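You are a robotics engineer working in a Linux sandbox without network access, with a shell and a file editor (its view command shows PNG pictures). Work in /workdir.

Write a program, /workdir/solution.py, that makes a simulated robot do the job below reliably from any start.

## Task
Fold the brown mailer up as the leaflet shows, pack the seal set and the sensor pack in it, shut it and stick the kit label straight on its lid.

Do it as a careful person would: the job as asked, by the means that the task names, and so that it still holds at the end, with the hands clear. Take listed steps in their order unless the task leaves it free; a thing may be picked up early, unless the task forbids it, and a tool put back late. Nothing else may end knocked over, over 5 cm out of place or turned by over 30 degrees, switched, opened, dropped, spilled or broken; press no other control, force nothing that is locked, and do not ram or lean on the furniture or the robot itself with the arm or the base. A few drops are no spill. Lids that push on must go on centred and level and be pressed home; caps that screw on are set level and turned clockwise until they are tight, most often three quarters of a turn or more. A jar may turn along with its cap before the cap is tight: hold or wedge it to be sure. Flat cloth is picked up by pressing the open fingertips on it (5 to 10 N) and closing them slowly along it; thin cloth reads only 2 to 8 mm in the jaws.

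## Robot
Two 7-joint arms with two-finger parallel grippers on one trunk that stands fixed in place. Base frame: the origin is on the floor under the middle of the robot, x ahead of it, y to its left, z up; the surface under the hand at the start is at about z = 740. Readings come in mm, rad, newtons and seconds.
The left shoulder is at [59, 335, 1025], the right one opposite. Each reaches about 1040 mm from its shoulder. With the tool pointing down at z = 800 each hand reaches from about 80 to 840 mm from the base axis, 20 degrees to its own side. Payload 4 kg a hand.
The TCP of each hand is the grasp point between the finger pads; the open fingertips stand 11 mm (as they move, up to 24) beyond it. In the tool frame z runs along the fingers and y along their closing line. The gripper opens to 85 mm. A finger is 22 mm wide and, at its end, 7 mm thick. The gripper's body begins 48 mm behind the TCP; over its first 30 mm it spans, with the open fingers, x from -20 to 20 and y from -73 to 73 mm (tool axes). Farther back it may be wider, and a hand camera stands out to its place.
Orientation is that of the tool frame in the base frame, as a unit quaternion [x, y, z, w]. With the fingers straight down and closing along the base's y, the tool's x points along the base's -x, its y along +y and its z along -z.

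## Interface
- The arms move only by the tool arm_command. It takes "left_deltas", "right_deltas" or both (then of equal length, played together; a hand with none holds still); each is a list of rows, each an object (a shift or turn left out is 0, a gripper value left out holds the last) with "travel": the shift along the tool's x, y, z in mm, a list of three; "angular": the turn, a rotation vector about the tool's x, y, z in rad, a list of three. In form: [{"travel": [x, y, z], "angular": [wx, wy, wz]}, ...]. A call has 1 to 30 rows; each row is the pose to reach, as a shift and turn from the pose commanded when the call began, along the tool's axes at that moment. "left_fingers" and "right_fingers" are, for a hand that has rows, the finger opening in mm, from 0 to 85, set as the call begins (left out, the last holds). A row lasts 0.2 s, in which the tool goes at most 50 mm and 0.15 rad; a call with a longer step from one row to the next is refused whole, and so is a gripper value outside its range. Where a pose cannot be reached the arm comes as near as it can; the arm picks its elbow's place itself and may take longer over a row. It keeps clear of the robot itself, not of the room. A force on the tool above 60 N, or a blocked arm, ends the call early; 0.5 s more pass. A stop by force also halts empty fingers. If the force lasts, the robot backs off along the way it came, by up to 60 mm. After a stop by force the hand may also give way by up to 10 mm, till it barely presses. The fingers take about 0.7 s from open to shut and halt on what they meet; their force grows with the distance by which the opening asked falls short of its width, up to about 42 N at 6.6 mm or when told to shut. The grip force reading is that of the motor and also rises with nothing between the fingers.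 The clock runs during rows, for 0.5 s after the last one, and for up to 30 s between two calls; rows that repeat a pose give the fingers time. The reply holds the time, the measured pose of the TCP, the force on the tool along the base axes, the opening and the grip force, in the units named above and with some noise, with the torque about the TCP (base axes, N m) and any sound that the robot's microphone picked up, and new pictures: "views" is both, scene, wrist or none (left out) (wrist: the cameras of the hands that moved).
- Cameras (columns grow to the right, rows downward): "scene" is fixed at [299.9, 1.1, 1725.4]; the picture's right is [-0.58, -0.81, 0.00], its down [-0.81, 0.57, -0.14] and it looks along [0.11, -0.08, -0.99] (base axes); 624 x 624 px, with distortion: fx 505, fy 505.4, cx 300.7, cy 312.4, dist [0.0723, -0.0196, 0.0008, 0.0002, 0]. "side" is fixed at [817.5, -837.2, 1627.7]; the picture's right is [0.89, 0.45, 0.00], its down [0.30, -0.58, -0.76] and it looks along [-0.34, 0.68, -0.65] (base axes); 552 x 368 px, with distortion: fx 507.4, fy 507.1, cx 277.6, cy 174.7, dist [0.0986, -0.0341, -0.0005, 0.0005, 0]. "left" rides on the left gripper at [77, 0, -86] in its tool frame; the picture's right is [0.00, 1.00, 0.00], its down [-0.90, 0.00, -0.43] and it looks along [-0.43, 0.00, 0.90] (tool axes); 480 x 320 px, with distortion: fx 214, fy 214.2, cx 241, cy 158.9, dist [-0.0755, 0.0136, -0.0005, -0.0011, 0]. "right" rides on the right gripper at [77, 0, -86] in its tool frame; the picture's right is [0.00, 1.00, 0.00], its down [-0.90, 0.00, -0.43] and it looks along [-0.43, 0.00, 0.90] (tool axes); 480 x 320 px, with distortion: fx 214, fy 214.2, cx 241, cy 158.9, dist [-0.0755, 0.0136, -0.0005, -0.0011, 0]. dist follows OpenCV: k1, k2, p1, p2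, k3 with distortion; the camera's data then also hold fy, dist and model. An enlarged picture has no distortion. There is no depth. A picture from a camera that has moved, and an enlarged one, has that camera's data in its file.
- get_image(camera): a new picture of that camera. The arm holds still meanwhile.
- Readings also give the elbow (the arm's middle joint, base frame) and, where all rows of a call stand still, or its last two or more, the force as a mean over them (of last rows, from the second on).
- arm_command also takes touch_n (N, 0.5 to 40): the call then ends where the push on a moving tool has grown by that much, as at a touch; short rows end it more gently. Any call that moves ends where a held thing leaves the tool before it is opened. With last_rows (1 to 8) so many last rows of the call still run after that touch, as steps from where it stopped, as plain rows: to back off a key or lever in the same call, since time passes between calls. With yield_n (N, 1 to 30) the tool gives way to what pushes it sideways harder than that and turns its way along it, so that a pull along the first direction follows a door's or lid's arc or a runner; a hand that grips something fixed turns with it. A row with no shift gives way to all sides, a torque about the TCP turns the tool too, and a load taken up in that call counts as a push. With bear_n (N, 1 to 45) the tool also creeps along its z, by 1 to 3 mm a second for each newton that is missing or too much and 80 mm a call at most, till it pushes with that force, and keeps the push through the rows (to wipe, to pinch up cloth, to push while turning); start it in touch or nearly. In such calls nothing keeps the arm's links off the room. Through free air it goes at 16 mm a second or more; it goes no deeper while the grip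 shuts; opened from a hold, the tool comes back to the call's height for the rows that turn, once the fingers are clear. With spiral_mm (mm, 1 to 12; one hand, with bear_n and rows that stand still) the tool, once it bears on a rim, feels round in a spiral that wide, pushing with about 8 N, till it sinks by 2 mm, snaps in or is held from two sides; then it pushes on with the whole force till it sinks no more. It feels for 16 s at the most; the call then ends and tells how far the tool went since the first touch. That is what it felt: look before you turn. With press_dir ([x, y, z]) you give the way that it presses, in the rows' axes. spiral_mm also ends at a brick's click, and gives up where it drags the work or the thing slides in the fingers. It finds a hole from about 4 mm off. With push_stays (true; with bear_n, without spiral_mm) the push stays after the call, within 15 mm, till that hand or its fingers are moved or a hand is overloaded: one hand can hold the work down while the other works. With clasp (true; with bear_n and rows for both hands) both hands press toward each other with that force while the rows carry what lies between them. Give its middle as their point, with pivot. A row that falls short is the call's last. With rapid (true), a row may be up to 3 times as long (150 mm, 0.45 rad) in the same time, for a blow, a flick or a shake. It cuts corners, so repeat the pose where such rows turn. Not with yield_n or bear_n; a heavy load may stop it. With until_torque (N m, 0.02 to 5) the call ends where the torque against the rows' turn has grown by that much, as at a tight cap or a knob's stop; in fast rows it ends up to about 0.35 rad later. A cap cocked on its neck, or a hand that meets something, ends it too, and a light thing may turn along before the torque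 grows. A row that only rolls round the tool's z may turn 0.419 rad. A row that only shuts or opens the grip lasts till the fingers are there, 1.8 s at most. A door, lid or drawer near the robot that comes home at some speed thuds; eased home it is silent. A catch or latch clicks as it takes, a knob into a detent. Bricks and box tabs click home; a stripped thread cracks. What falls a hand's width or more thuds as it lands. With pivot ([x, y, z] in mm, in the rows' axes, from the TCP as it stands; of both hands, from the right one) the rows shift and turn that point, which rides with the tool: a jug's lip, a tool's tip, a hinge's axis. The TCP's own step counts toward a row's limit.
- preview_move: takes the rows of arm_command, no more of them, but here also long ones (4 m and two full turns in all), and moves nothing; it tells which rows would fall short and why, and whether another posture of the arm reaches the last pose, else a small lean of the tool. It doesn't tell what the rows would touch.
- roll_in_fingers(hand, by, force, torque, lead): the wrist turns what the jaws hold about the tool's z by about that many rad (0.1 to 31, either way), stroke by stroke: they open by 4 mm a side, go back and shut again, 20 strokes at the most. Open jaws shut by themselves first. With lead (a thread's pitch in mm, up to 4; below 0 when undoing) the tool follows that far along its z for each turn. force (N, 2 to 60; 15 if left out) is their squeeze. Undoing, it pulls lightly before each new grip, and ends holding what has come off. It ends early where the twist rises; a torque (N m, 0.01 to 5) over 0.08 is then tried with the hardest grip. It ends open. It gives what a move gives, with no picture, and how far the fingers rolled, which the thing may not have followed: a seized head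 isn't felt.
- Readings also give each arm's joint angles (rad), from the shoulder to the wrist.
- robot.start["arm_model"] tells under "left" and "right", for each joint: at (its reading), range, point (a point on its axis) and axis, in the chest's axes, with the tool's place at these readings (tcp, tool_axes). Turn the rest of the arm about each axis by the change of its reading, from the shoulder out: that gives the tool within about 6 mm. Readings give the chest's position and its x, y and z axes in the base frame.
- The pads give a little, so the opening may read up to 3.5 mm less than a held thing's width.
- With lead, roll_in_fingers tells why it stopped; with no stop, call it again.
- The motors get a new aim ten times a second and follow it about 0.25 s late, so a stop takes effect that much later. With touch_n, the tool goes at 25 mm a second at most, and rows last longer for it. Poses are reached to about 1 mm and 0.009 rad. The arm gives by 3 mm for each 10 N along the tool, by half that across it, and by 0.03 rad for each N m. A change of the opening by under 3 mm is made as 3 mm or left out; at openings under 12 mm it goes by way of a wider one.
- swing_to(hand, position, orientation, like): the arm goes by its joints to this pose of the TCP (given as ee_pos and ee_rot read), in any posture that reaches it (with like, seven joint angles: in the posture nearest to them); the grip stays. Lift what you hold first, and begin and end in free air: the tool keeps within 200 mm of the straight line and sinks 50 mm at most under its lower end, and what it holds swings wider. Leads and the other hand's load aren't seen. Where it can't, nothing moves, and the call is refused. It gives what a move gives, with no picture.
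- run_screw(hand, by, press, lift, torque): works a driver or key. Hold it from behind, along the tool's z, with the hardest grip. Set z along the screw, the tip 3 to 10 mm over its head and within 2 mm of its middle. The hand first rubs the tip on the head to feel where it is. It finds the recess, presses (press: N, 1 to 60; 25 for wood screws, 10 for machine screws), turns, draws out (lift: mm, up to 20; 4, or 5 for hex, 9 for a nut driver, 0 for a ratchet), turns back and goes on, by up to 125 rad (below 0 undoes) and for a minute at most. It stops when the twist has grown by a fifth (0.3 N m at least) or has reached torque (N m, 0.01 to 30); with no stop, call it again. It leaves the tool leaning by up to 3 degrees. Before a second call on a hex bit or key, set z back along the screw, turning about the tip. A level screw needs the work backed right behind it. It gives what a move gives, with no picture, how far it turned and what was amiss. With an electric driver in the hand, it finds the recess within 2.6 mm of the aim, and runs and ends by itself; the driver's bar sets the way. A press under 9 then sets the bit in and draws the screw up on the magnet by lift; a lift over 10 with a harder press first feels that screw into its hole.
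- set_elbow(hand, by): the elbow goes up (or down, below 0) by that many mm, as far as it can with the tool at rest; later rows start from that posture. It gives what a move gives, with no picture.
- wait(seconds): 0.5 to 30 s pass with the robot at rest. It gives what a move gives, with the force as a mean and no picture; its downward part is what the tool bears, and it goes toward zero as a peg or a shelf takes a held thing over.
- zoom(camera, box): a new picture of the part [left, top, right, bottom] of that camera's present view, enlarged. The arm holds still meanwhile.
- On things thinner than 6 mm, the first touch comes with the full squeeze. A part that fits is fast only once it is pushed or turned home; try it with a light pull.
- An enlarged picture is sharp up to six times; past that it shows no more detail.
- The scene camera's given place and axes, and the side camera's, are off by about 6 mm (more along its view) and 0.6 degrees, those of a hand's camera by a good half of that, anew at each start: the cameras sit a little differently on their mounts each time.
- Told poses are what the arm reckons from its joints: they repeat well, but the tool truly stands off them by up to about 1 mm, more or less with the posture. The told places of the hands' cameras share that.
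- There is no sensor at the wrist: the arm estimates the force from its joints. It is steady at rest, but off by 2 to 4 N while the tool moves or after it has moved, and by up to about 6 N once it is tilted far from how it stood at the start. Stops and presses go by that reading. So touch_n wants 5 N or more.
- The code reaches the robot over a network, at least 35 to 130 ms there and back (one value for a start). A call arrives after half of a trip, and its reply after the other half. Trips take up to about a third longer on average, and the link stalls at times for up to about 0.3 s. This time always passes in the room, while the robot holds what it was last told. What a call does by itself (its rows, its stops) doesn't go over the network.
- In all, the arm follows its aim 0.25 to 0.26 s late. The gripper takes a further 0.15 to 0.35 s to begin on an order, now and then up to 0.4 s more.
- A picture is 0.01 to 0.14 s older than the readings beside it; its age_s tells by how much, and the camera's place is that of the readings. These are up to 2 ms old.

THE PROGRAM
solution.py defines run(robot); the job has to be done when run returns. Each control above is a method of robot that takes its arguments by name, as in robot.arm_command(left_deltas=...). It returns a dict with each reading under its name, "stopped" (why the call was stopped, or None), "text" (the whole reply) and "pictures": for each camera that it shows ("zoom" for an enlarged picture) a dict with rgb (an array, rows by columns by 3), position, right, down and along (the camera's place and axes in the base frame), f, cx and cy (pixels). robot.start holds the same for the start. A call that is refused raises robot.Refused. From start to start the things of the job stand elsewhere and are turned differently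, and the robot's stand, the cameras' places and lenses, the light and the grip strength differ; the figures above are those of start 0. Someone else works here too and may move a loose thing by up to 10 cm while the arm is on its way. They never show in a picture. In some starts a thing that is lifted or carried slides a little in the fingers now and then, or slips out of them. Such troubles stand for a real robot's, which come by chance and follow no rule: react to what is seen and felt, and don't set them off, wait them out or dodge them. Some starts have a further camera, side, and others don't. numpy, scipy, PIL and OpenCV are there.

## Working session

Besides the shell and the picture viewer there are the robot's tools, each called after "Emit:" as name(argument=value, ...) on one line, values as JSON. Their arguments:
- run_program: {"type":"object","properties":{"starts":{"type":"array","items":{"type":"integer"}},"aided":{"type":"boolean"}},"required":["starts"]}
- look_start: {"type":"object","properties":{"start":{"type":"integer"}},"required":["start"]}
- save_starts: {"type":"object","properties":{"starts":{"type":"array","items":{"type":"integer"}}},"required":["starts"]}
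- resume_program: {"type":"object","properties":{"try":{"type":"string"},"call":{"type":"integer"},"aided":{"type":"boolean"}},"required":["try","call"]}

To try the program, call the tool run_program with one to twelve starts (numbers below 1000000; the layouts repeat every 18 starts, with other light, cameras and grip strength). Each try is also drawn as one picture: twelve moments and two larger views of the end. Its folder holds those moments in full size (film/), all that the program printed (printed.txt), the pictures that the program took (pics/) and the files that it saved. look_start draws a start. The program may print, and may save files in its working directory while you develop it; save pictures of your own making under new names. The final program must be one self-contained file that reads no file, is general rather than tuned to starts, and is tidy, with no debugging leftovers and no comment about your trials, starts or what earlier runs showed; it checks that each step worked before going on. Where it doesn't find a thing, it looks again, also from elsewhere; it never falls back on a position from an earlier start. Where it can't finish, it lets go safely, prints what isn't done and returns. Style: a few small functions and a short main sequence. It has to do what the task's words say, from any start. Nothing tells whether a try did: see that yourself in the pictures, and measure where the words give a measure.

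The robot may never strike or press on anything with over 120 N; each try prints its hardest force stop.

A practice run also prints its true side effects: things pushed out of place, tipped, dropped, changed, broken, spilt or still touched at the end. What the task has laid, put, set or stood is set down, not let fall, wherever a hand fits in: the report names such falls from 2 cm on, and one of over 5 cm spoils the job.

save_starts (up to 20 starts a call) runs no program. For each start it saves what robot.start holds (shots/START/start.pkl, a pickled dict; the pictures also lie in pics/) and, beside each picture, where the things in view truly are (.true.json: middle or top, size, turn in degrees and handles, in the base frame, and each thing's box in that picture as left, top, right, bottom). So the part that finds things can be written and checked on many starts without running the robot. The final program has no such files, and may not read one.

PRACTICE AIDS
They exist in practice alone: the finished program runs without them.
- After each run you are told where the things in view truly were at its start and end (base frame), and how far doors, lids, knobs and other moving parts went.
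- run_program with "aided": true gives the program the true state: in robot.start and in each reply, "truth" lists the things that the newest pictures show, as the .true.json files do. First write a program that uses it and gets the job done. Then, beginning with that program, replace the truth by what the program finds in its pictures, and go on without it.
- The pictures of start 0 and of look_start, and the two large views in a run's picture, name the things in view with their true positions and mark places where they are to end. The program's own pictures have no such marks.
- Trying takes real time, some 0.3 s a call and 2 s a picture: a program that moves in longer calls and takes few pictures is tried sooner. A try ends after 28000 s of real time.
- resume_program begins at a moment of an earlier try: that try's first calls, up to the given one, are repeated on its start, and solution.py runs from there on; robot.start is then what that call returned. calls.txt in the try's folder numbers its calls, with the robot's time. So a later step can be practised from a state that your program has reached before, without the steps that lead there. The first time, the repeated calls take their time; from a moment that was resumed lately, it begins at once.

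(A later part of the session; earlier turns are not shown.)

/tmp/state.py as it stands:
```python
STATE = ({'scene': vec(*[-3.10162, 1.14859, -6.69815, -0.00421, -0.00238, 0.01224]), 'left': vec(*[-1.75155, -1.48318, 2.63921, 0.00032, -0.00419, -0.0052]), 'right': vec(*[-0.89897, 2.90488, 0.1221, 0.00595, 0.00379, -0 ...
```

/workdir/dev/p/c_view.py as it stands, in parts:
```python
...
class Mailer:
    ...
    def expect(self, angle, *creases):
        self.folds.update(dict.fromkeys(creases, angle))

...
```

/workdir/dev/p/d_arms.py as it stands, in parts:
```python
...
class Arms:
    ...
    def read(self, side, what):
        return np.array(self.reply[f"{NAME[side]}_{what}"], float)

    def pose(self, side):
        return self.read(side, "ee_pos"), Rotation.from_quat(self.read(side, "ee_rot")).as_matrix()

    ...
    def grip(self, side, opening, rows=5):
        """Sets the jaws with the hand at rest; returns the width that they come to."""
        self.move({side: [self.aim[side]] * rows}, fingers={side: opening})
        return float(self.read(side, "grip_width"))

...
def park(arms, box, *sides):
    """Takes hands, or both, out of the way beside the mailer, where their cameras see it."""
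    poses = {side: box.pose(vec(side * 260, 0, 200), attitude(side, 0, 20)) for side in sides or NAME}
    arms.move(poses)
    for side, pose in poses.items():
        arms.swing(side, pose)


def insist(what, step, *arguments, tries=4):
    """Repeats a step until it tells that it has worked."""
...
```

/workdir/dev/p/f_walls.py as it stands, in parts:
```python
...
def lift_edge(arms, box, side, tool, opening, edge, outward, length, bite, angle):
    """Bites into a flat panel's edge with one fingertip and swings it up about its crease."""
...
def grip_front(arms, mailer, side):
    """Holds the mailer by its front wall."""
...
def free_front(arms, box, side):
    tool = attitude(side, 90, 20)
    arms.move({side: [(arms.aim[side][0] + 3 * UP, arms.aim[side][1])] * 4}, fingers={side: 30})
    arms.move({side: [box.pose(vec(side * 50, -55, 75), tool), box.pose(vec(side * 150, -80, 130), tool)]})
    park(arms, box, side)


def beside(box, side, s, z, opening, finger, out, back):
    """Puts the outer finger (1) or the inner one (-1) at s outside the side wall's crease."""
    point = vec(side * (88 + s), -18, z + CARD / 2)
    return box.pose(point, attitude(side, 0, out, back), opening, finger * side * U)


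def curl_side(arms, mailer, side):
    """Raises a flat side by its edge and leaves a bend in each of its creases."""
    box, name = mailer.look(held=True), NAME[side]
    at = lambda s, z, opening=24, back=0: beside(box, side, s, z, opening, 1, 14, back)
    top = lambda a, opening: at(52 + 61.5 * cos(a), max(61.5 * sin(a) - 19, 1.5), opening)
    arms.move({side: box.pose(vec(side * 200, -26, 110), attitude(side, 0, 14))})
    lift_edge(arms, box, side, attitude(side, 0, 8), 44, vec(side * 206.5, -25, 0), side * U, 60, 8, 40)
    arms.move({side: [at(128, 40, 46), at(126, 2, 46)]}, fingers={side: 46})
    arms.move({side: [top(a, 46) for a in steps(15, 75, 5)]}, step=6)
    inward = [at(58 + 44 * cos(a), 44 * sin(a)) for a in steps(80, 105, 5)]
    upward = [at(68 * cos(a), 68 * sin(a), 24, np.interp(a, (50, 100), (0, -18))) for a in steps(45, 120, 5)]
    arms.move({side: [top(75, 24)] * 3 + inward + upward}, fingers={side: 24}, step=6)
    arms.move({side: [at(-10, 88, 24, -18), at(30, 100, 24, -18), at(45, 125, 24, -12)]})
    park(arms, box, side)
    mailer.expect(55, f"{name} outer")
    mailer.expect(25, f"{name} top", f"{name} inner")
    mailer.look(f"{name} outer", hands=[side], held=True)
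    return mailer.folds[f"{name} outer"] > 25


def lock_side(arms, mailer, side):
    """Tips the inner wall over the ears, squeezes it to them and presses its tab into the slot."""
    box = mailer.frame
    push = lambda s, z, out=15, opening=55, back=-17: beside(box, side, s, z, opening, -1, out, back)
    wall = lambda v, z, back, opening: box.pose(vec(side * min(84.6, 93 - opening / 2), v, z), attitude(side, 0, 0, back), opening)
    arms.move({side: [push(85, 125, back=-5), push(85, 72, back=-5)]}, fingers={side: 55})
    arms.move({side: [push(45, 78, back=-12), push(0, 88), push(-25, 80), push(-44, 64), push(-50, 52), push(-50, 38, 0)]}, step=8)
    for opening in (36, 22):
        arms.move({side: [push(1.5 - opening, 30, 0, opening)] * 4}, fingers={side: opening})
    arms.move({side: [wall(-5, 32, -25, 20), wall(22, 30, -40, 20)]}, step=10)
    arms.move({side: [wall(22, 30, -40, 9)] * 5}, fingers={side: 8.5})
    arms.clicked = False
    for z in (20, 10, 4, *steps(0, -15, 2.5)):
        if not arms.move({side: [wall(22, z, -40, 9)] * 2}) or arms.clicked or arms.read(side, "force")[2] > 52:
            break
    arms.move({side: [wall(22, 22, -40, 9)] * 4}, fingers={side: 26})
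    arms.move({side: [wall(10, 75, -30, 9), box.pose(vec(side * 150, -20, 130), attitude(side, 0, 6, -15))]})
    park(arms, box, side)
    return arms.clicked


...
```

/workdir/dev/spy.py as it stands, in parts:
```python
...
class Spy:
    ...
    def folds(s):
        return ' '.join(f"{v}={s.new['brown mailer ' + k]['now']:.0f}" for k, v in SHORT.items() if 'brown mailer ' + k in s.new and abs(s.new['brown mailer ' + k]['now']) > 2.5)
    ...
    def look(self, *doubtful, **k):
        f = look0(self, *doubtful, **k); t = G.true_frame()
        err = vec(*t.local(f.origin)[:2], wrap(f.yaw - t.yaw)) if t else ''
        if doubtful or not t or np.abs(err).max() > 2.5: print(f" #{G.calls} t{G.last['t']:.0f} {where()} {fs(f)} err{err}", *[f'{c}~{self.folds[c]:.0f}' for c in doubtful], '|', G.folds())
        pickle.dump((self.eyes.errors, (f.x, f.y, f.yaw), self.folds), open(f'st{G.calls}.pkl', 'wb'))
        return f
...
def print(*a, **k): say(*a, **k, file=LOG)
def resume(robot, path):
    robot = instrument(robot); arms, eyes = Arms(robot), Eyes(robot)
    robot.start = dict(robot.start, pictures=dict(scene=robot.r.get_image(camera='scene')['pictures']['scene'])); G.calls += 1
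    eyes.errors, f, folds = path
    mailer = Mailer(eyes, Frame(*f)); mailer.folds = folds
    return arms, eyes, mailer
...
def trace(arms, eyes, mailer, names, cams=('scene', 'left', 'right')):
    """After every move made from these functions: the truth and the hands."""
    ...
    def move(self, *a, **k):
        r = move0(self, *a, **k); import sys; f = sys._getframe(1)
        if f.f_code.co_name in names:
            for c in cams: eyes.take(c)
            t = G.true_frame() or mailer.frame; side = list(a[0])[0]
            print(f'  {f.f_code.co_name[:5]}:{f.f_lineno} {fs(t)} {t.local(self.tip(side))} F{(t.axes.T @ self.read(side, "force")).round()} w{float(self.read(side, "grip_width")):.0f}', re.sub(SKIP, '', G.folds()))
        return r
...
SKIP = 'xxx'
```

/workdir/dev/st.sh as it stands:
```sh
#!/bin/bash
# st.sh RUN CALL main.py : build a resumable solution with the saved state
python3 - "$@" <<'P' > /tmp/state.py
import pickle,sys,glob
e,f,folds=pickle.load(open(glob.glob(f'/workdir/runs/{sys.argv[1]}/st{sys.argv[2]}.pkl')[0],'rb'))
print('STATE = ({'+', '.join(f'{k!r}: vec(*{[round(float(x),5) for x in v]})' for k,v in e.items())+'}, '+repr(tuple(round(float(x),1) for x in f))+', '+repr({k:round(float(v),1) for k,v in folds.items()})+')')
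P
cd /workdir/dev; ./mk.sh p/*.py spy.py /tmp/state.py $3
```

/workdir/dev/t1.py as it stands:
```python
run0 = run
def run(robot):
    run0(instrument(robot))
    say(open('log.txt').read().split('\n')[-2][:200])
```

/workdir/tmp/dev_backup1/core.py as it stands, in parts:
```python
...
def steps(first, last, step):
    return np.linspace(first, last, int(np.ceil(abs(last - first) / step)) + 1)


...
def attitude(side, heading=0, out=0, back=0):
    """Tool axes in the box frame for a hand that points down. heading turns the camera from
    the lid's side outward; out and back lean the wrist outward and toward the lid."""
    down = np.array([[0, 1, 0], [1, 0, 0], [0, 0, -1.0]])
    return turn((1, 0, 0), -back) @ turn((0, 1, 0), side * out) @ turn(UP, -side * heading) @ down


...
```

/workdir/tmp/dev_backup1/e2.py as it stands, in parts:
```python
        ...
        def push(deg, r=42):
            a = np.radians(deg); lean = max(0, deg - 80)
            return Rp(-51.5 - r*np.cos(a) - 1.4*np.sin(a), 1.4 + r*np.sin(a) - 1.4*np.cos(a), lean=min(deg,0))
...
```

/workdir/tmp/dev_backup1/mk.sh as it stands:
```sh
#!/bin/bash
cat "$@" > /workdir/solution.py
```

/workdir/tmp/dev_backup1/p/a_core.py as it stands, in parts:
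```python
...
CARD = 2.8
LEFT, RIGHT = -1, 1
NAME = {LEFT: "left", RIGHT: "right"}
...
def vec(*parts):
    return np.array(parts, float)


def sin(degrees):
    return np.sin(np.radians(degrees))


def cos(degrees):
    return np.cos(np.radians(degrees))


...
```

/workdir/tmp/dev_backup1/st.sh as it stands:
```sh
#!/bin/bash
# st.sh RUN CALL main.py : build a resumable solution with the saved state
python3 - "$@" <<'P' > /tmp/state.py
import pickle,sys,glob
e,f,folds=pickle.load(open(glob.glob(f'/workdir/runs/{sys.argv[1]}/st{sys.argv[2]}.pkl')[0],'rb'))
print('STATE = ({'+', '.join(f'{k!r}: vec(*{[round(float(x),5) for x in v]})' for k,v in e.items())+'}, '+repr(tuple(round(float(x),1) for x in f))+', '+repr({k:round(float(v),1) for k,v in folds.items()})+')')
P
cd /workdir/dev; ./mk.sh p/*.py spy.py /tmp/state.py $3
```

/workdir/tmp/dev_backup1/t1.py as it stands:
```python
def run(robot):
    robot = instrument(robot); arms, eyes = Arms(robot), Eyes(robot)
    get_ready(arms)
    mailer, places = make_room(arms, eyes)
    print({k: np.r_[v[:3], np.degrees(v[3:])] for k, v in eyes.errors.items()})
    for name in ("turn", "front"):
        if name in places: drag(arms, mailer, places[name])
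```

View /workdir/tmp/a.png

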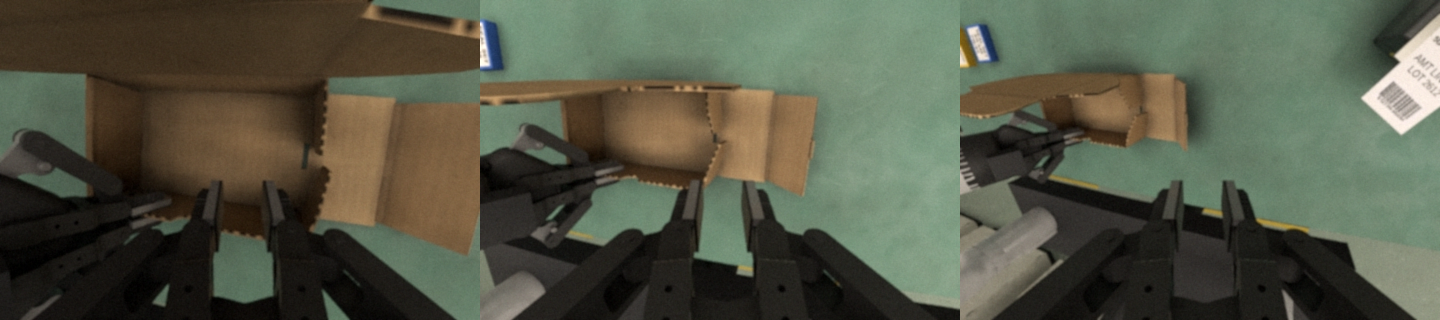

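```bash
cd /workdir/dev; python3 - <<'P'
s=open('p/f_walls.py').read()
a=s.index('def curl_side'); b=s.index('def lock_side')
s=s[:a]+'''def curl_side(arms, mailer, side):
    """Lifts a flat side by its edge and, with the inner wall loose between the jaws, raises the outer one."""
    box, name = mailer.look(held=True), NAME[side]
    at = lambda s, z, opening, out=14, back=0: beside(box, side, s, z, opening, 1, out, back)

    def raised(angle, opening=7):
        inner = np.interp(angle, (10, 90), (76, 102))
        s, z = 60 * cos(angle) + 24 * cos(inner) + 3.5, 60 * sin(angle) + 24 * sin(inner)
        return at(s, z, opening, 90 - inner, np.interp(angle, (25, 75), (0, -18)))
    arms.move({side: box.pose(vec(side * 200, -26, 110), attitude(side, 0, 14))})
    lift_edge(arms, box, side, attitude(side, 0, 8), 44, vec(side * 206.5, -25, 0), side * U, 60, 8, 40)
    arms.move({side: [at(128, 40, 46), at(126, 2, 46)]}, fingers={side: 46})
    arms.move({side: [at(52 + 61.5 * cos(a), max(61.5 * sin(a) - 19, 1.5), 46) for a in steps(15, 75, 5)]}, step=6)
    for opening in (24, 7):
        arms.move({side: [raised(10, opening)] * 4}, fingers={side: opening})
    arms.move({side: [raised(a) for a in steps(10, 94, 5)]}, step=8)
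    arms.move({side: [at(15, 90, 24, 0, -18), at(45, 100, 24, 14, -18), at(60, 130, 24, 14, -12)]}, fingers={side: 24}, step=10)
    park(arms, box, side)
    mailer.expect(45, f"{name} outer")
    mailer.expect(15, f"{name} top", f"{name} inner")
    mailer.look(f"{name} outer", hands=[side], held=True)
    return mailer.folds[f"{name} outer"] > 25


'''+s[b:]
s=s.replace("[push(85, 125, back=-5), push(85, 72, back=-5)]","[push(98, 125, back=-5), push(98, 66, back=-5)]")
open('p/f_walls.py','w').write(s)
P
cat > t2.py <<'E'
def run(robot):
    global SKIP; SKIP = r'\b(lid|[lr][fb]e|tuck|l[OTI])=\S+ ?'
    arms, eyes, mailer = resume(robot, STATE)
    park(arms, mailer.frame)
    grip_front(arms, mailer, LEFT)
    trace(arms, eyes, mailer, ('curl_side', 'lock_side'), ['scene', 'right', 'left', 'side'])
    curl_side(arms, mailer, RIGHT)
    lock_side(arms, mailer, RIGHT)
E
./st.sh 051_start3 224 t2.py
```

```text
(no output)
```

Emit:
resume_program(try="051_start3", call=224, aided=true)

```text
start 3: the program ran to its end; ended at 489 s after 125 calls; force stops 1, the hardest at 60 N; side effects: sk box front is still touched; picture: runs/054_start3/film.png
truly, at the start (base frame, mm): brown mailer middle [340.0, -116.0, 741.0], turned -103.0 degrees; seal set middle [569.0, 50.0, 748.0], turned -91.0 degrees; brown mailer inside top [344.0, -117.0, 743.0], turned -103.0 degrees; sensor pack middle [483.0, 130.0, 748.0], turned -122.0 degrees; kit label middle [465.0, -415.0, 815.0], turned -127.0 degrees; brown mailer left inner wall middle [380.0, 59.0, 741.0], turned to -0.0 degrees (shut 90.0, open 0.0); brown mailer left wall top middle [373.0, 29.0, 741.0], turned to -0.0 degrees (shut 90.0, open 0.0); brown mailer left back ear middle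 [440.0, -29.0, 741.0], turned to 0.0 degrees (shut 90.0, open 0.0); brown mailer left outer wall middle [366.0, -2.0, 741.0], turned to -0.0 degrees (shut 90.0, open 0.0); brown mailer left lid wing middle [517.0, -56.0, 741.0], turned to 0.0 degrees (shut 90.0, open 0.0); label dispenser middle [533.0, -466.0, 797.0], turned -127.0 degrees; brown mailer left front ear middle [287.0, 6.0, 741.0], turned to -0.0 degrees (shut 90.0, open 0.0); brown mailer right lid wing middle [473.0, -247.0, 741.0], turned to 0.0 degrees (shut 90.0, open 0.0); brown mailer right back ear middle [393.0, -239.0, 741.0], turned to 0.0 degrees (shut 90.0, open 0.0); brown mailer back wall middle [418.0, -134.0, 741.0], turned to -0.0 degrees (shut 90.0, open 0.0); brown mailer right inner wall middle [300.0, -292.0, 741.0], turned to -0.0 degrees (shut 90.0, open 0.0)
truly, at the end (base frame, mm): brown mailer middle [415.0, -1.0, 742.0], turned -93.0 degrees; seal set middle [540.0, 301.0, 748.0], turned -180.0 degrees; brown mailer inside top [419.0, -1.0, 743.0], turned -93.0 degrees; sensor pack middle [538.0, 390.0, 748.0], turned -180.0 degrees; kit label middle [465.0, -415.0, 815.0], turned -127.0 degrees; brown mailer front wall middle [364.0, 2.0, 770.0], turned to 90.6 degrees (shut 90.0, open 0.0); brown mailer left wall top middle [419.0, 85.0, 799.0], turned to 82.3 degrees (shut 90.0, open 0.0); brown mailer left inner wall middle [419.0, 81.0, 772.0], turned to 96.9 degrees (shut 90.0, open 0.0); brown mailer left outer wall middle [419.0, 88.0, 770.0], turned to 89.6 degrees (shut 90.0, open 0.0); brown mailer back wall middle [467.0, -3.0, 770.0], turned to 89.4 degrees (shut 90.0, open 0.0); brown mailer lid middle [458.0, -2.0, 848.0], turned to 11.4 degrees (shut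 90.0, open 0.0); brown mailer left lid wing middle [462.0, 95.0, 848.0], turned to 0.9 degrees (shut 90.0, open 0.0); brown mailer right front ear middle [382.0, -89.0, 769.0], turned to 78.6 degrees (shut 90.0, open 0.0); brown mailer right back ear middle [440.0, -89.0, 769.0], turned to 84.5 degrees (shut 90.0, open 0.0); brown mailer tuck flap middle [444.0, -1.0, 921.0], turned to 0.3 degrees (shut 90.0, open 0.0); brown mailer right outer wall middle [410.0, -117.0, 744.0], turned to 3.5 degrees (shut 90.0, open 0.0)
truly, parts that move: brown mailer left inner wall turns from 90 (shut) to 0 (open) degrees: -0 at the start, -0 to 96.9 on the way, 96.9 at the end; brown mailer left wall top turns from 90 (shut) to 0 (open) degrees: -0 at the start, -0 to 82.3 on the way, 82.3 at the end; brown mailer left back ear turns from 90 (shut) to 0 (open) degrees: 0 at the start, 0 to 89.4 on the way, 89.4 at the end; brown mailer left outer wall turns from 90 (shut) to 0 (open) degrees: -0 at the start, -0 to 89.6 on the way, 89.6 at the end; brown mailer left lid wing turns from 90 (shut) to 0 (open) degrees: 0 at the start, 0 to 1 on the way, 0.9 at the end; brown mailer left front ear turns from 90 (shut) to 0 (open) degrees: -0 at the start, -0 to 89.5 on the way, 89.5 at the end; brown mailer right lid wing turns from 90 (shut) to 0 (open) degrees: 0 at the start, 0 to 0.1 on the way, 0.1 at the end; brown mailer right back ear turns from 90 (shut) to 0 (open) degrees: 0 at the start, 0 to 95.6 on the way, 84.5 at the end
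```

```bash
cd /workdir/runs; cat 054_start3/log.txt
```

```text
  curl_:833 (418,-1,-92) [200.1 -27.7 110.2] F[-2.  2.  1.] w30 F=90 B=89 
  curl_:835 (418,-1,-92) [192.7 -19.4   8.3] F[-1.  1.  1.] w47 F=90 B=89 rI=6
  curl_:836 (419,2,-91) [137.6 -22.   47.4] F[ 1. -0. -0.] w46 F=90 rO=11 rT=19 rI=45
  curl_:838 (419,1,-92) [148.4 -21.2  37.7] F[-0. -1. -1.] w24 F=90 rO=7 rT=18 rI=48
  curl_:838 (419,1,-92) [156.3 -20.7  36.4] F[-0. -0.  0.] w7 F=90 rO=9 rT=18 rI=47
  curl_:839 (418,-1,-92) [ 79.4 -19.2  83.5] F[-2.  1.  0.] w7 F=90 B=89 rO=3
  curl_:840 (418,-1,-92) [137.2 -20.  134.2] F[-1.  1. -0.] w24 F=90 B=89 rT=8 rI=29
 #53 t456 curl_side:844 (417,-1,268) err[ 0.1 -1.4 -0.1] right outer~6 | F=90 B=89 lid=10 rfe=76 rbe=84 lO=90 lT=82 lI=97 rO=3
  lock_:853 (418,-1,-92) [212.8 -19.3  60.3] F[-1. -1.  1.] w55 F=90 B=89 rO=3 rT=8 rI=29
  lock_:854 (422,5,-89) [ 74.2 -24.7  42.1] F[7. 0. 4.] w55 F=90 rO=3 rT=8 rI=29
  lock_:856 (422,5,-90) [ 78.5 -24.7  33.7] F[ 3. -0.  6.] w36 F=90 rO=3 rT=8 rI=29
  lock_:856 (419,3,-91) [ 82.3 -22.2  31.8] F[-1. -0.  4.] w22 F=90 rO=3 rT=8 rI=29
  lock_:857 (418,-0,-92) [84.2 20.8 30.1] F[-1. -2.  1.] w22 F=90 rO=3 rT=8 rI=29
  lock_:858 (418,-0,-92) [85.2 20.9 30.5] F[-1. -2.  0.] w8 F=90 rO=3 rT=8 rI=29
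  lock_:861 (417,-0,-92) [84.9 24.5 23.1] F[-0.  1.  9.] w8 F=90 rO=3 rT=8 rI=29
  lock_:861 (417,-0,-92) [83.7 27.5 18.8] F[ 1.  6. 21.] w8 F=91 B=89 rO=3 rT=8 rI=29
  lock_:861 (416,-0,-92) [83.2 28.4 17.9] F[ 1.  5. 33.] w7 F=91 B=89 rO=3 rT=8 rI=29
  lock_:861 (416,-0,-92) [82.4 28.6 17.4] F[ 1.  5. 42.] w7 F=91 B=89 rO=3 rT=8 rI=29
  lock_:861 (416,0,-92) [82.2 28.6 17.3] F[ 1.  4. 48.] w7 F=91 B=89 rO=3 rT=8 rI=29
   !#109 lock_side:861 stopped in row 2 (right hand): the force on the tool passed its limit at 60 N (the readings are from after the stop)
  lock_:861 (414,-0,-93) [83.2 28.8  9.4] F[-1. -3.  2.] w8 F=91 B=89 rO=4 rT=8 rI=29
  lock_:863 (415,-1,-93) [84.2 24.4 21.3] F[-2. -1. -0.] w26 F=91 rO=4 rT=8 rI=29
  lock_:864 (415,-1,-93) [150.1 -16.9 129.4] F[-1. -1. -0.] w26 F=91 B=89 rO=4 rT=8 rI=29
```

```bash
cd /workdir/dev; python3 - <<'P'
s=open('p/f_walls.py').read()
s=s.replace('''Lifts a flat side by its edge and, with the inner wall loose between the jaws, raises the outer one.''','''Lifts a flat side by its edge, pinches the inner wall and pulls the outer one upright by it.''')
s=s.replace('''    def raised(angle, opening=7):
        inner = np.interp(angle, (10, 90), (76, 102))
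        s, z = 60 * cos(angle) + 24 * cos(inner) + 3.5, 60 * sin(angle) + 24 * sin(inner)
        return at(s, z, opening, 90 - inner, np.interp(angle, (25, 75), (0, -18)))''','''    def raised(angle, opening=CARD):
        inner = np.interp(angle, (8, 90), (76, 102))
        s, z = 61 * cos(angle) + 22 * cos(inner) + 1.5, 61 * sin(angle) + 22 * sin(inner)
        return at(s, z, opening, 90 - inner, -18)''')
s=s.replace('''    for opening in (24, 7):
        arms.move({side: [raised(10, opening)] * 4}, fingers={side: opening})
    arms.move({side: [raised(a) for a in steps(10, 94, 5)]}, step=8)
    arms.move({side: [at(15, 90, 24, 0, -18), at(45, 100, 24, 14, -18), at(60, 130, 24, 14, -12)]}, fingers={side: 24}, step=10)
''','''    for opening in (24, 0.5):
        arms.move({side: [raised(8, opening)] * 5}, fingers={side: opening})
    arms.move({side: [raised(a) for a in steps(8, 92, 5)]}, step=8)
    arms.move({side: [raised(80)]}, step=8)
    arms.grip(side, 24, 4)
    arms.move({side: [at(45, 100, 24, 14, -18), at(60, 130, 24, 14, -12)]}, step=15)
''')
open('p/f_walls.py','w').write(s)
P
./st.sh 051_start3 224 t2.py
```

```text
(no output)
```

Emit:
resume_program(try="051_start3", call=224, aided=true)

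```text
start 3: the program ran to its end; ended at 499 s after 141 calls; force stops 0; side effects: sk box front is still touched; picture: runs/055_start3/film.png
truly, at the start (base frame, mm): brown mailer middle [340.0, -116.0, 741.0], turned -103.0 degrees; seal set middle [569.0, 50.0, 748.0], turned -91.0 degrees; brown mailer inside top [344.0, -117.0, 743.0], turned -103.0 degrees; sensor pack middle [483.0, 130.0, 748.0], turned -122.0 degrees; kit label middle [465.0, -415.0, 815.0], turned -127.0 degrees; brown mailer left inner wall middle [380.0, 59.0, 741.0], turned to -0.0 degrees (shut 90.0, open 0.0); brown mailer left wall top middle [373.0, 29.0, 741.0], turned to -0.0 degrees (shut 90.0, open 0.0); brown mailer left back ear middle [440.0, -29.0, 741.0], turned to 0.0 degrees (shut 90.0, open 0.0); brown mailer left outer wall middle [366.0, -2.0, 741.0], turned to -0.0 degrees (shut 90.0, open 0.0); brown mailer left lid wing middle [517.0, -56.0, 741.0], turned to 0.0 degrees (shut 90.0, open 0.0); label dispenser middle [533.0, -466.0, 797.0], turned -127.0 degrees; brown mailer left front ear middle [287.0, 6.0, 741.0], turned to -0.0 degrees (shut 90.0, open 0.0); brown mailer right lid wing middle [473.0, -247.0, 741.0], turned to 0.0 degrees (shut 90.0, open 0.0); brown mailer right back ear middle [393.0, -239.0, 741.0], turned to 0.0 degrees (shut 90.0, open 0.0); brown mailer back wall middle [418.0, -134.0, 741.0], turned to -0.0 degrees (shut 90.0, open 0.0); brown mailer right inner wall middle [300.0, -292.0, 741.0], turned to -0.0 degrees (shut 90.0, open 0.0)
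truly, at the end (base frame, mm): brown mailer middle [418.0, -1.0, 742.0], turned -92.0 degrees; seal set middle [540.0, 301.0, 748.0], turned -180.0 degrees; brown mailer inside top [422.0, -1.0, 744.0], turned -92.0 degrees; sensor pack middle [538.0, 390.0, 748.0], turned -180.0 degrees; kit label middle [465.0, -415.0, 815.0], turned -127.0 degrees; brown mailer front wall middle [366.0, 1.0, 770.0], turned to 90.3 degrees (shut 90.0, open 0.0); brown mailer left wall top middle [420.0, 84.0, 799.0], turned to 82.4 degrees (shut 90.0, open 0.0); brown mailer left inner wall middle [421.0, 80.0, 772.0], turned to 96.8 degrees (shut 90.0, open 0.0); brown mailer left outer wall middle [421.0, 87.0, 771.0], turned to 89.5 degrees (shut 90.0, open 0.0); brown mailer back wall middle [470.0, -3.0, 771.0], turned to 88.5 degrees (shut 90.0, open 0.0); brown mailer lid middle [471.0, -3.0, 849.0], turned to 0.5 degrees (shut 90.0, open 0.0); brown mailer right front ear middle [386.0, -85.0, 769.0], turned to 89.5 degrees (shut 90.0, open 0.0); brown mailer left lid wing middle [474.0, 95.0, 850.0], turned to 0.9 degrees (shut 90.0, open 0.0); brown mailer right inner wall middle [415.0, -83.0, 773.0], turned to 101.1 degrees (shut 90.0, open 0.0); brown mailer right wall top middle [415.0, -86.0, 800.0], turned to 78.1 degrees (shut 90.0, open 0.0); brown mailer right outer wall middle [415.0, -90.0, 771.0], turned to 89.6 degrees (shut 90.0, open 0.0)
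truly, parts that move: brown mailer left inner wall turns from 90 (shut) to 0 (open) degrees: -0 at the start, -0 to 96.9 on the way, 96.8 at the end; brown mailer left wall top turns from 90 (shut) to 0 (open) degrees: -0 at the start, -0 to 82.4 on the way, 82.4 at the end; brown mailer left back ear turns from 90 (shut) to 0 (open) degrees: 0 at the start, 0 to 89.4 on the way, 89.4 at the end; brown mailer left outer wall turns from 90 (shut) to 0 (open) degrees: -0 at the start, -0 to 89.5 on the way, 89.5 at the end; brown mailer left lid wing turns from 90 (shut) to 0 (open) degrees: 0 at the start, 0 to 1 on the way, 0.9 at the end; brown mailer left front ear turns from 90 (shut) to 0 (open) degrees: -0 at the start, -0 to 89.4 on the way, 89.4 at the end; brown mailer right lid wing turns from 90 (shut) to 0 (open) degrees: 0 at the start, 0 to 10 on the way, 10 at the end; brown mailer right back ear turns from 90 (shut) to 0 (open) degrees: 0 at the start, 0 to 89.6 on the way, 89.4 at the end
```

```bash
cd /workdir/runs; cat 055_start3/log.txt
```

```text
  curl_:833 (418,-2,-92) [200.9 -26.9 109.9] F[ 2. -1. -0.] w30 F=90 B=89 
  curl_:835 (418,-1,-92) [193.8 -19.5   9.4] F[-1. -0. -0.] w47 F=90 B=89 rI=6
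  curl_:836 (419,1,-92) [137.6 -21.   47.6] F[-0. -1. -2.] w46 F=90 rO=13 rT=34 rI=26
  curl_:838 (418,-0,-92) [146.6 -20.2  33.9] F[-1.  1.  0.] w24 F=90 rO=12 rT=36 rI=23
  curl_:838 (419,-2,-91) [153.4 -20.2  31.9] F[-5.  2.  1.] w4 F=90 rO=11 rT=36 rI=28
  curl_:839 (418,-1,-93) [ 84.5 -19.1  83.9] F[ 2. -1. -2.] w4 F=90 rO=89 rT=8 rI=3 rW=10
  curl_:840 (419,-1,-92) [ 97.8 -20.1  82.9] F[-2. -2. -2.] w3 F=90 rO=78 rT=12 rI=8 rW=8
  curl_:842 (419,-0,-92) [138.6 -21.4 134.5] F[-1. -2.  0.] w24 F=90 B=88 rT=17 rI=12 rW=8
 #59 t463 curl_side:846 (418,-1,267) err[ 0.3 -0.5 -0.7] right outer~42 | F=90 B=88 rfe=88 lbe=89 rbe=84 lO=90 lT=82 lI=97 rO=42
  lock_:855 (419,-0,-92) [212.8 -21.   60.6] F[-2.  2.  1.] w55 F=90 B=88 rO=42 rT=17 rI=12 rW=8
  lock_:856 (418,-1,-92) [ 64.1 -19.   40. ] F[-0. -0.  1.] w55 F=90 rO=90 rT=93 rI=23 rW=10
  lock_:858 (418,-1,-92) [ 72.7 -18.3  32.6] F[ 3. -1.  4.] w37 F=90 rO=90 rT=99 rI=36 rW=10
  lock_:858 (418,-1,-92) [ 80.4 -18.7  31.8] F[ 2. -2.  4.] w20 F=90 rO=90 rT=99 rI=54 rW=10
  lock_:859 (420,-2,-92) [80.4 18.4 31.7] F[-4. -3.  1.] w21 F=89 rO=89 rT=98 rI=62 rW=10
  lock_:860 (420,-2,-92) [82.5 19.3 31.9] F[-2. -1.  3.] w18 F=89 rO=89 rT=84 rI=82 rW=10
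  lock_:863 (420,-2,-92) [82.6 19.2 32. ] F[ 0. -5. 30.] w17 F=89 rO=89 rT=82 rI=84 rW=10
  lock_:863 (420,-2,-92) [82.  20.1 28.2] F[ 2. -8. 46.] w18 F=89 rO=90 rT=81 rI=86 rW=10
  lock_:863 (419,-2,-92) [84.9 20.4 13. ] F[ 3. -2. 22.] w12 F=89 rO=90 rT=70 rI=107 rW=10
  lock_:863 (419,-2,-92) [84.9 20.4 12.9] F[ 4. -3. 33.] w12 F=89 rO=90 rT=70 rI=107 rW=10
  lock_:863 (419,-2,-92) [84.9 20.3 12.7] F[ 5. -4. 39.] w12 F=89 rO=90 rT=70 rI=107 rW=10
  lock_:863 (419,-2,-92) [84.9 20.2 12.2] F[ 6. -6. 46.] w12 F=89 rO=90 rT=70 rI=107 rW=10
  lock_:863 (419,-2,-92) [85.  20.1 11.9] F[ 7. -5. 52.] w12 F=89 rO=90 rT=71 rI=107 rW=10
  lock_:863 (419,-2,-92) [85.  20.  11.6] F[ 8. -6. 57.] w12 F=89 rO=90 rT=71 rI=107 rW=10
  lock_:865 (418,-1,-92) [85.1 20.8 22.4] F[-0.  1. -1.] w26 F=90 rO=90 rT=76 rI=103 rW=10
  lock_:866 (418,-1,-92) [149.1 -21.6 130.5] F[-2.  0.  0.] w26 F=90 B=88 rO=90 rT=77 rI=102 rW=10
```

```bash
cd /workdir/runs; grep "lock_side" 051_start3/joints.txt | cut -c1-100; cd 055_start3/pics; python3 - <<'P'
import glob,cv2,numpy as np
fs=sorted(glob.glob('*_side.png')); fr=sorted(glob.glob('*_right.png')); fl=sorted(glob.glob('*_left.png'))
n=len(fs); print(n,len(fr))
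k0=[i for i,f in enumerate(fs) if int(f[:3])>260][0]
fs=fs[k0:]; print(fs)
pick=[4,5,9,13,17,22]
def g(f,c): 
    k=int(f[:3]); return cv2.imread(f'{k+c[0]:03d}_{c[1]}.png')
ims=[cv2.resize(cv2.imread(fs[i])[20:260,60:420],(480,320)) for i in pick]+[g(fs[i],(-2,'right')) for i in pick]
cv2.imwrite('/workdir/tmp/a.png',np.vstack([np.hstack(ims[k:k+3]) for k in range(0,12,3)]))
P
```

```text
204 lock_side:849 l [403. 205. 825.] -0.09 0.47 -0.28 2.22 -0.35 0.37 0.20 F[ 0. -1.  1.] w55 | r [3
205 lock_side:850 l [395.  66. 799.] 1.21 0.61 0.55 2.16 -0.47 0.24 -0.29 F[-0. -1.  4.] w56 | r [36
206 lock_side:852 l [395.  73. 794.] 1.19 0.62 0.53 2.18 -0.48 0.21 -0.28 F[1. 0. 2.] w35 | r [364. 
207 lock_side:852 l [394.  80. 795.] 1.17 0.61 0.52 2.19 -0.48 0.20 -0.27 F[-1.  0.  2.] w23 | r [36
208 lock_side:853 l [411.  83. 792.] 1.27 0.67 0.52 2.32 -0.52 -0.15 -0.33 F[-2. -4.  1.] w23 | r [3
209 lock_side:853 l [425.  82. 788.] 1.32 0.77 0.49 2.39 -0.57 -0.43 -0.41 F[-2. -4.  2.] w23 | r [3
210 lock_side:854 l [426.  86. 790.] 1.31 0.76 0.49 2.39 -0.57 -0.43 -0.41 F[-2.  0.  4.] w10 | r [3
211 lock_side:857 l [426.  86. 777.] 1.29 0.80 0.46 2.39 -0.56 -0.47 -0.43 F[ 1. -1. -1.] w10 | r [3
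212 lock_side:857 l [426.  85. 778.] 1.29 0.80 0.46 2.39 -0.56 -0.46 -0.43 F[ 0.  0. -1.] w10 | r [3
213 lock_side:857 l [426.  85. 771.] 1.28 0.83 0.44 2.39 -0.56 -0.49 -0.45 F[-1.  1.  7.] w10 | r [3
214 lock_side:859 l [425.  84. 780.] 1.30 0.80 0.47 2.39 -0.57 -0.46 -0.43 F[-0. -2. -1.] w26 | r [3
215 lock_side:860 l [395. 153. 894.] 1.14 0.27 0.78 2.26 -0.45 0.44 0.02 F[-1. -2.  1.] w26 | r [365
24 26
['278_side.png', '287_side.png', '292_side.png', '297_side.png', '302_side.png', '307_side.png', '312_side.png', '318_side.png', '327_side.png', '332_side.png', '337_side.png', '342_side.png', '347_side.png', '352_side.png', '357_side.png', '362_side.png', '367_side.png', '372_side.png', '377_side.png', '382_side.png', '387_side.png', '392_side.png', '397_side.png', '402_side.png']
```

View /workdir/tmp/a.png

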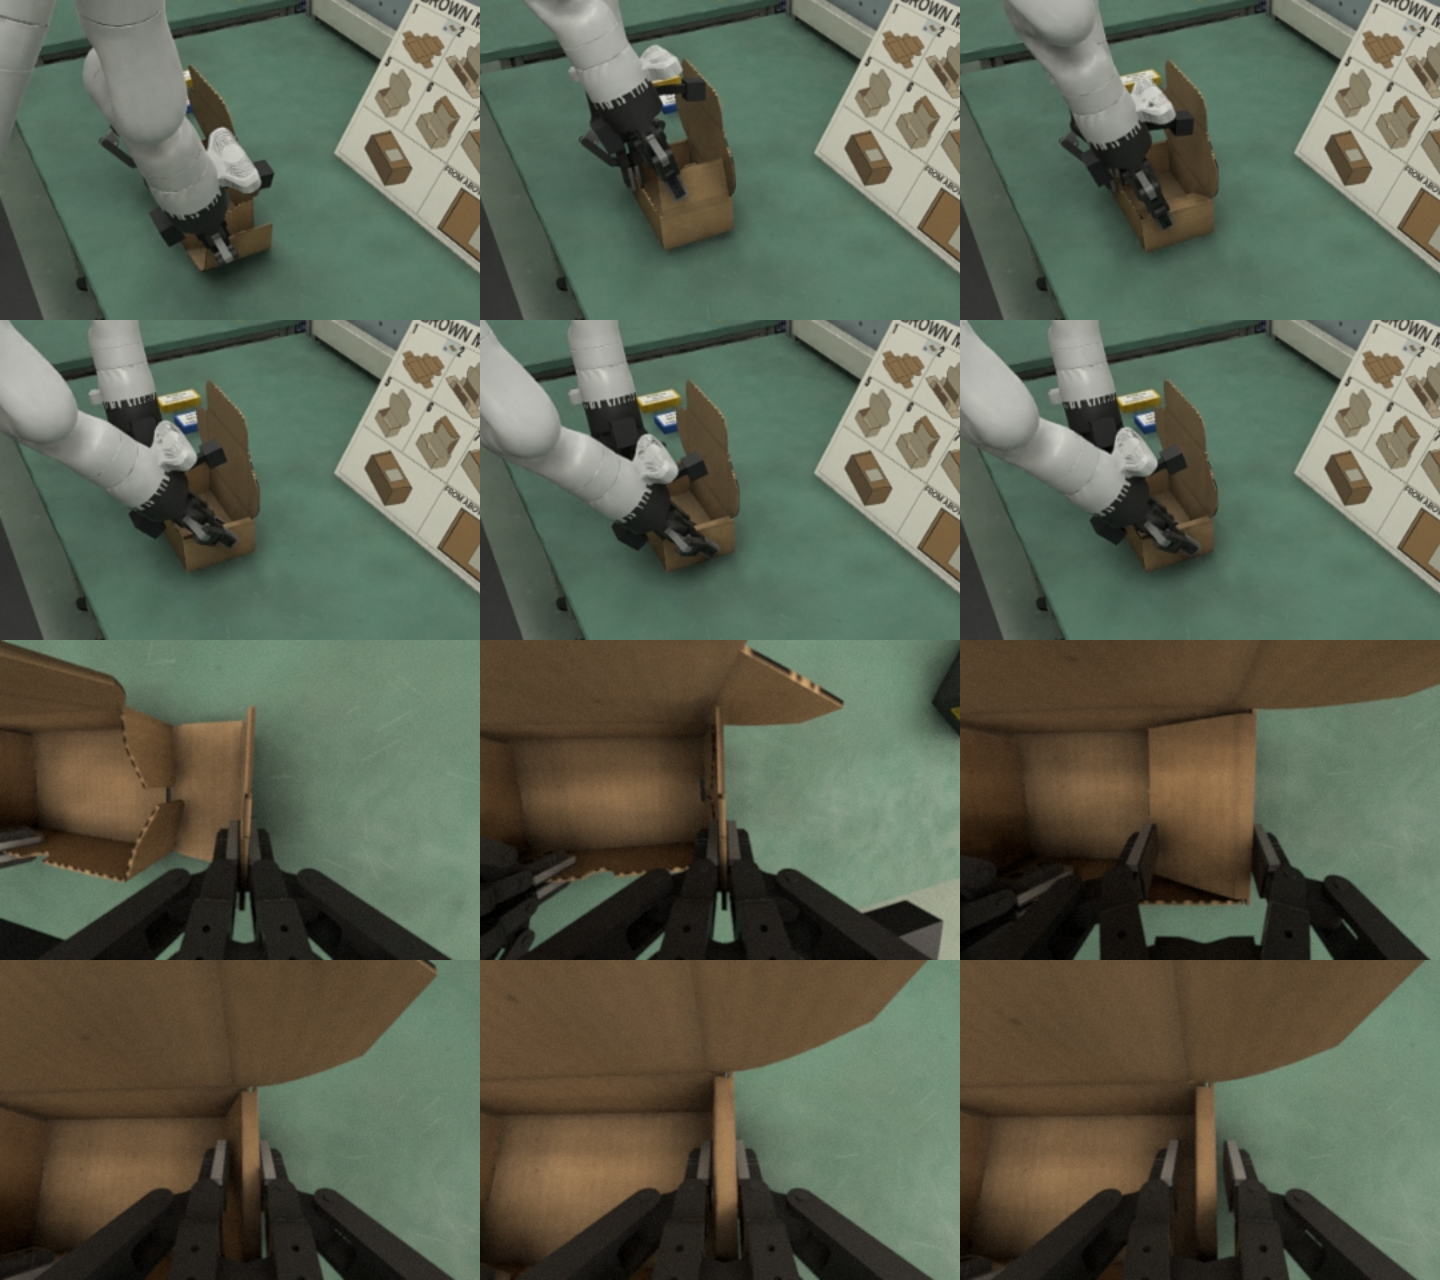

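```bash
cd /workdir/dev; python3 - <<'P'
s=open('p/f_walls.py').read()
a=s.index('def lock_side'); 
s=s[:a]+'''def over_wall(box, side, v, z, back, opening):
    """Jaws astride a side wall."""
    return box.pose(vec(side * min(84.6, 93 - opening / 2), v, z), attitude(side, 0, 0, back), opening)


def press_tab(arms, box, side):
    """Squeezes the inner wall to the outer one and presses on their top with the palm, till the tab clicks."""
    at = lambda z, opening=9: {side: [over_wall(box, side, 22, z, -40, opening)] * 3}
    arms.move(at(22))
    arms.grip(side, 8.5)
    for z in (16, 10, 5, *steps(2, -15, 2.5)):
        if not arms.move(at(z)) or arms.clicked or arms.read(side, "force")[2] > 52:
            break
    arms.move(at(22))
    arms.move(at(22, 20), fingers={side: 20})
    return arms.clicked


def lock_side(arms, mailer, side):
    """Tips the inner wall over the ears and locks it."""
    box, arms.clicked = mailer.frame, False
    push = lambda s, z, out=15, opening=55, back=-17: beside(box, side, s, z, opening, -1, out, back)
    arms.move({side: [push(98, 125, back=-5), push(98, 66, back=-5)]}, fingers={side: 55})
    arms.move({side: [push(45, 78, back=-12), push(0, 88), push(-25, 80), push(-44, 64), push(-50, 52), push(-50, 38, 0)]}, step=8)
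    for opening in (36, 22):
        arms.move({side: [push(1.5 - opening, 30, 0, opening)] * 4}, fingers={side: opening})
    arms.move({side: [over_wall(box, side, -5, 32, -25, 20), over_wall(box, side, 22, 30, -40, 20)]}, step=10)
    locked = any(press_tab(arms, box, side) for _ in range(3))
    arms.move({side: [over_wall(box, side, 10, 75, -30, 9), box.pose(vec(side * 85, 0, 130), attitude(side, 0, 6, -25))]})
    return locked


def lean_lid_back(arms, box, side):
    """Bends the lid back a little, out of the way of the other side and of the packs."""
    at = lambda v: box.pose(vec(side * 60, v, 130), attitude(side, 0, 10, -35))
    arms.move({side: [at(0), at(74), at(74), at(0)]}, fingers={side: 0}, step=12)


def roll_side(arms, mailer, side):
    name = NAME[side]
    grip_front(arms, mailer, -side)
    insist(f"raise the {name} side", curl_side, arms, mailer, side)
    insist(f"lock the {name} side", lock_side, arms, mailer, side, tries=2)
    lean_lid_back(arms, mailer.frame, side)
    park(arms, mailer.frame, side)
    free_front(arms, mailer.frame, -side)
    mailer.folds.update({f"{name} outer": 90, f"{name} top": 81, f"{name} inner": 98, "front": 90, "back": 89, "lid": 0})
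    mailer.look(hands=NAME)
'''
open('p/f_walls.py','w').write(s)
P
./mk.sh p/*.py spy.py t1.py
```

```text
(no output)
```

Emit:
run_program(starts=[0,3], aided=true)

```text
start 0: the program ran to its end; ended at 492 s after 272 calls; force stops 1, the hardest at 60 N; side effects: none; picture: runs/056_start0/film.png
truly, at the start (base frame, mm): brown mailer middle [368.0, -28.0, 741.0], turned -108.0 degrees; seal set middle [571.0, 192.0, 748.0], turned -169.0 degrees; brown mailer inside top [371.0, -29.0, 743.0], turned -108.0 degrees; sensor pack middle [469.0, 273.0, 748.0], turned 141.0 degrees; kit label middle [508.0, -305.0, 815.0], turned -79.0 degrees; brown mailer right lid wing middle [488.0, -171.0, 741.0], turned to 0.0 degrees (shut 90.0, open 0.0); label dispenser middle [592.0, -289.0, 797.0], turned -79.0 degrees; brown mailer lid middle [518.0, -78.0, 741.0], turned to -0.0 degrees (shut 90.0, open 0.0); brown mailer tuck flap middle [589.0, -102.0, 741.0], turned to -0.0 degrees (shut 90.0, open 0.0); brown mailer right back ear middle [408.0, -155.0, 741.0], turned to 0.0 degrees (shut 90.0, open 0.0); brown mailer back wall middle [444.0, -53.0, 741.0], turned to -0.0 degrees (shut 90.0, open 0.0); brown mailer left inner wall middle [424.0, 142.0, 741.0], turned to -0.0 degrees (shut 90.0, open 0.0); brown mailer left wall top middle [415.0, 113.0, 741.0], turned to -0.0 degrees (shut 90.0, open 0.0); brown mailer left lid wing middle [549.0, 14.0, 741.0], turned to 0.0 degrees (shut 90.0, open 0.0); brown mailer right outer wall middle [331.0, -139.0, 741.0], turned to -0.0 degrees (shut 90.0, open 0.0); brown mailer left outer wall middle [405.0, 83.0, 741.0], turned to -0.0 degrees (shut 90.0, open 0.0)
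truly, at the end (base frame, mm): brown mailer middle [376.0, 75.0, 741.0], turned -105.0 degrees; seal set middle [551.0, 343.0, 748.0], turned -180.0 degrees; brown mailer inside top [380.0, 74.0, 743.0], turned -105.0 degrees; sensor pack middle [453.0, 333.0, 748.0], turned -180.0 degrees; kit label middle [508.0, -305.0, 815.0], turned -79.0 degrees; brown mailer tuck flap middle [417.0, 64.0, 922.0], turned to 1.0 degrees (shut 90.0, open 0.0); brown mailer lid middle [425.0, 62.0, 848.0], turned to 10.6 degrees (shut 90.0, open 0.0); brown mailer right lid wing middle [400.0, -33.0, 848.0], turned to -0.4 degrees (shut 90.0, open 0.0); brown mailer right front ear middle [319.0, -4.0, 772.0], turned to 75.3 degrees (shut 90.0, open 0.0); brown mailer front wall middle [321.0, 89.0, 769.0], turned to 80.3 degrees (shut 90.0, open 0.0); brown mailer right back ear middle [384.0, -17.0, 770.0], turned to 85.1 degrees (shut 90.0, open 0.0); brown mailer left lid wing middle [450.0, 156.0, 848.0], turned to -0.9 degrees (shut 90.0, open 0.0); brown mailer back wall middle [428.0, 61.0, 770.0], turned to 85.3 degrees (shut 90.0, open 0.0); brown mailer left inner wall middle [401.0, 169.0, 802.0], turned to 70.7 degrees (shut 90.0, open 0.0); brown mailer left front ear middle [365.0, 168.0, 772.0], turned to 82.9 degrees (shut 90.0, open 0.0); brown mailer right outer wall middle [346.0, -38.0, 742.0], turned to 0.7 degrees (shut 90.0, open 0.0)
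truly, parts that move: brown mailer right lid wing turns from 90 (shut) to 0 (open) degrees: 0 at the start, -0.4 to 1.2 on the way, -0.4 at the end; brown mailer lid turns from 90 (shut) to 0 (open) degrees: -0 at the start, -0.1 to 39.2 on the way, 10.6 at the end; brown mailer tuck flap turns from 90 (shut) to 0 (open) degrees: -0 at the start, -0 to 5 on the way, 1 at the end; brown mailer right back ear turns from 90 (shut) to 0 (open) degrees: 0 at the start, -36.5 to 168.8 on the way, 85.1 at the end; brown mailer back wall turns from 90 (shut) to 0 (open) degrees: -0 at the start, -1.3 to 152.7 on the way, 85.3 at the end; brown mailer left inner wall turns from 90 (shut) to 0 (open) degrees: -0 at the start, -0 to 120.1 on the way, 70.7 at the end; brown mailer left wall top turns from 90 (shut) to 0 (open) degrees: -0 at the start, -0.8 to 70.6 on the way, 39.3 at the end; brown mailer left lid wing turns from 90 (shut) to 0 (open) degrees: 0 at the start, -0.9 to 1 on the way, -0.9 at the end
Not done: could not lock the left side; the steps after it are left undone too.

start 3: the program ran to its end; ended at 641 s after 351 calls; force stops 0; side effects: none; picture: runs/056_start3/film.png
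truly, at the start (base frame, mm): brown mailer middle [340.0, -116.0, 741.0], turned -103.0 degrees; seal set middle [569.0, 50.0, 748.0], turned -91.0 degrees; brown mailer inside top [344.0, -117.0, 743.0], turned -103.0 degrees; sensor pack middle [483.0, 130.0, 748.0], turned -122.0 degrees; kit label middle [465.0, -415.0, 815.0], turned -127.0 degrees; brown mailer left inner wall middle [380.0, 59.0, 741.0], turned to -0.0 degrees (shut 90.0, open 0.0); brown mailer left wall top middle [373.0, 29.0, 741.0], turned to -0.0 degrees (shut 90.0, open 0.0); brown mailer left back ear middle [440.0, -29.0, 741.0], turned to 0.0 degrees (shut 90.0, open 0.0); brown mailer left outer wall middle [366.0, -2.0, 741.0], turned to -0.0 degrees (shut 90.0, open 0.0); brown mailer left lid wing middle [517.0, -56.0, 741.0], turned to 0.0 degrees (shut 90.0, open 0.0); label dispenser middle [533.0, -466.0, 797.0], turned -127.0 degrees; brown mailer left front ear middle [287.0, 6.0, 741.0], turned to -0.0 degrees (shut 90.0, open 0.0); brown mailer right lid wing middle [473.0, -247.0, 741.0], turned to 0.0 degrees (shut 90.0, open 0.0); brown mailer right back ear middle [393.0, -239.0, 741.0], turned to 0.0 degrees (shut 90.0, open 0.0); brown mailer back wall middle [418.0, -134.0, 741.0], turned to -0.0 degrees (shut 90.0, open 0.0); brown mailer right inner wall middle [300.0, -292.0, 741.0], turned to -0.0 degrees (shut 90.0, open 0.0)
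truly, at the end (base frame, mm): brown mailer middle [418.0, -1.0, 741.0], turned -91.0 degrees; seal set middle [421.0, 32.0, 751.0], turned 176.0 degrees; brown mailer inside top [422.0, -1.0, 743.0], turned -91.0 degrees; sensor pack middle [418.0, -34.0, 751.0], turned 180.0 degrees; kit label middle [465.0, -415.0, 815.0], turned -127.0 degrees; brown mailer left lid wing middle [475.0, 96.0, 849.0], turned to 0.7 degrees (shut 90.0, open 0.0); brown mailer right lid wing middle [471.0, -99.0, 849.0], turned to 0.1 degrees (shut 90.0, open 0.0); brown mailer tuck flap middle [477.0, -2.0, 923.0], turned to 1.1 degrees (shut 90.0, open 0.0); brown mailer left wall top middle [419.0, 85.0, 799.0], turned to 79.7 degrees (shut 90.0, open 0.0); brown mailer right wall top middle [416.0, -86.0, 799.0], turned to 88.5 degrees (shut 90.0, open 0.0); brown mailer lid middle [473.0, -2.0, 848.0], turned to -2.7 degrees (shut 90.0, open 0.0); brown mailer right outer wall middle [416.0, -89.0, 770.0], turned to 89.5 degrees (shut 90.0, open 0.0); brown mailer left outer wall middle [420.0, 88.0, 770.0], turned to 89.6 degrees (shut 90.0, open 0.0); brown mailer left inner wall middle [419.0, 81.0, 772.0], turned to 99.5 degrees (shut 90.0, open 0.0); brown mailer right inner wall middle [416.0, -82.0, 771.0], turned to 90.7 degrees (shut 90.0, open 0.0); brown mailer right front ear middle [387.0, -85.0, 769.0], turned to 89.4 degrees (shut 90.0, open 0.0)
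truly, parts that move: brown mailer left inner wall turns from 90 (shut) to 0 (open) degrees: -0 at the start, -0 to 114 on the way, 99.5 at the end; brown mailer left wall top turns from 90 (shut) to 0 (open) degrees: -0 at the start, -0.8 to 81.8 on the way, 79.7 at the end; brown mailer left back ear turns from 90 (shut) to 0 (open) degrees: 0 at the start, -39.1 to 168.4 on the way, 89.4 at the end; brown mailer left outer wall turns from 90 (shut) to 0 (open) degrees: -0 at the start, -3.8 to 90.5 on the way, 89.6 at the end; brown mailer left lid wing turns from 90 (shut) to 0 (open) degrees: 0 at the start, 0 to 0.9 on the way, 0.7 at the end; brown mailer left front ear turns from 90 (shut) to 0 (open) degrees: -0 at the start, -42.3 to 169.4 on the way, 89.4 at the end; brown mailer right lid wing turns from 90 (shut) to 0 (open) degrees: 0 at the start, 0 to 0.1 on the way, 0.1 at the end; brown mailer right back ear turns from 90 (shut) to 0 (open) degrees: 0 at the start, -39.1 to 164 on the way, 89.4 at the end
Not done: it found no way there; nothing moved; the steps after it are left undone too.
```

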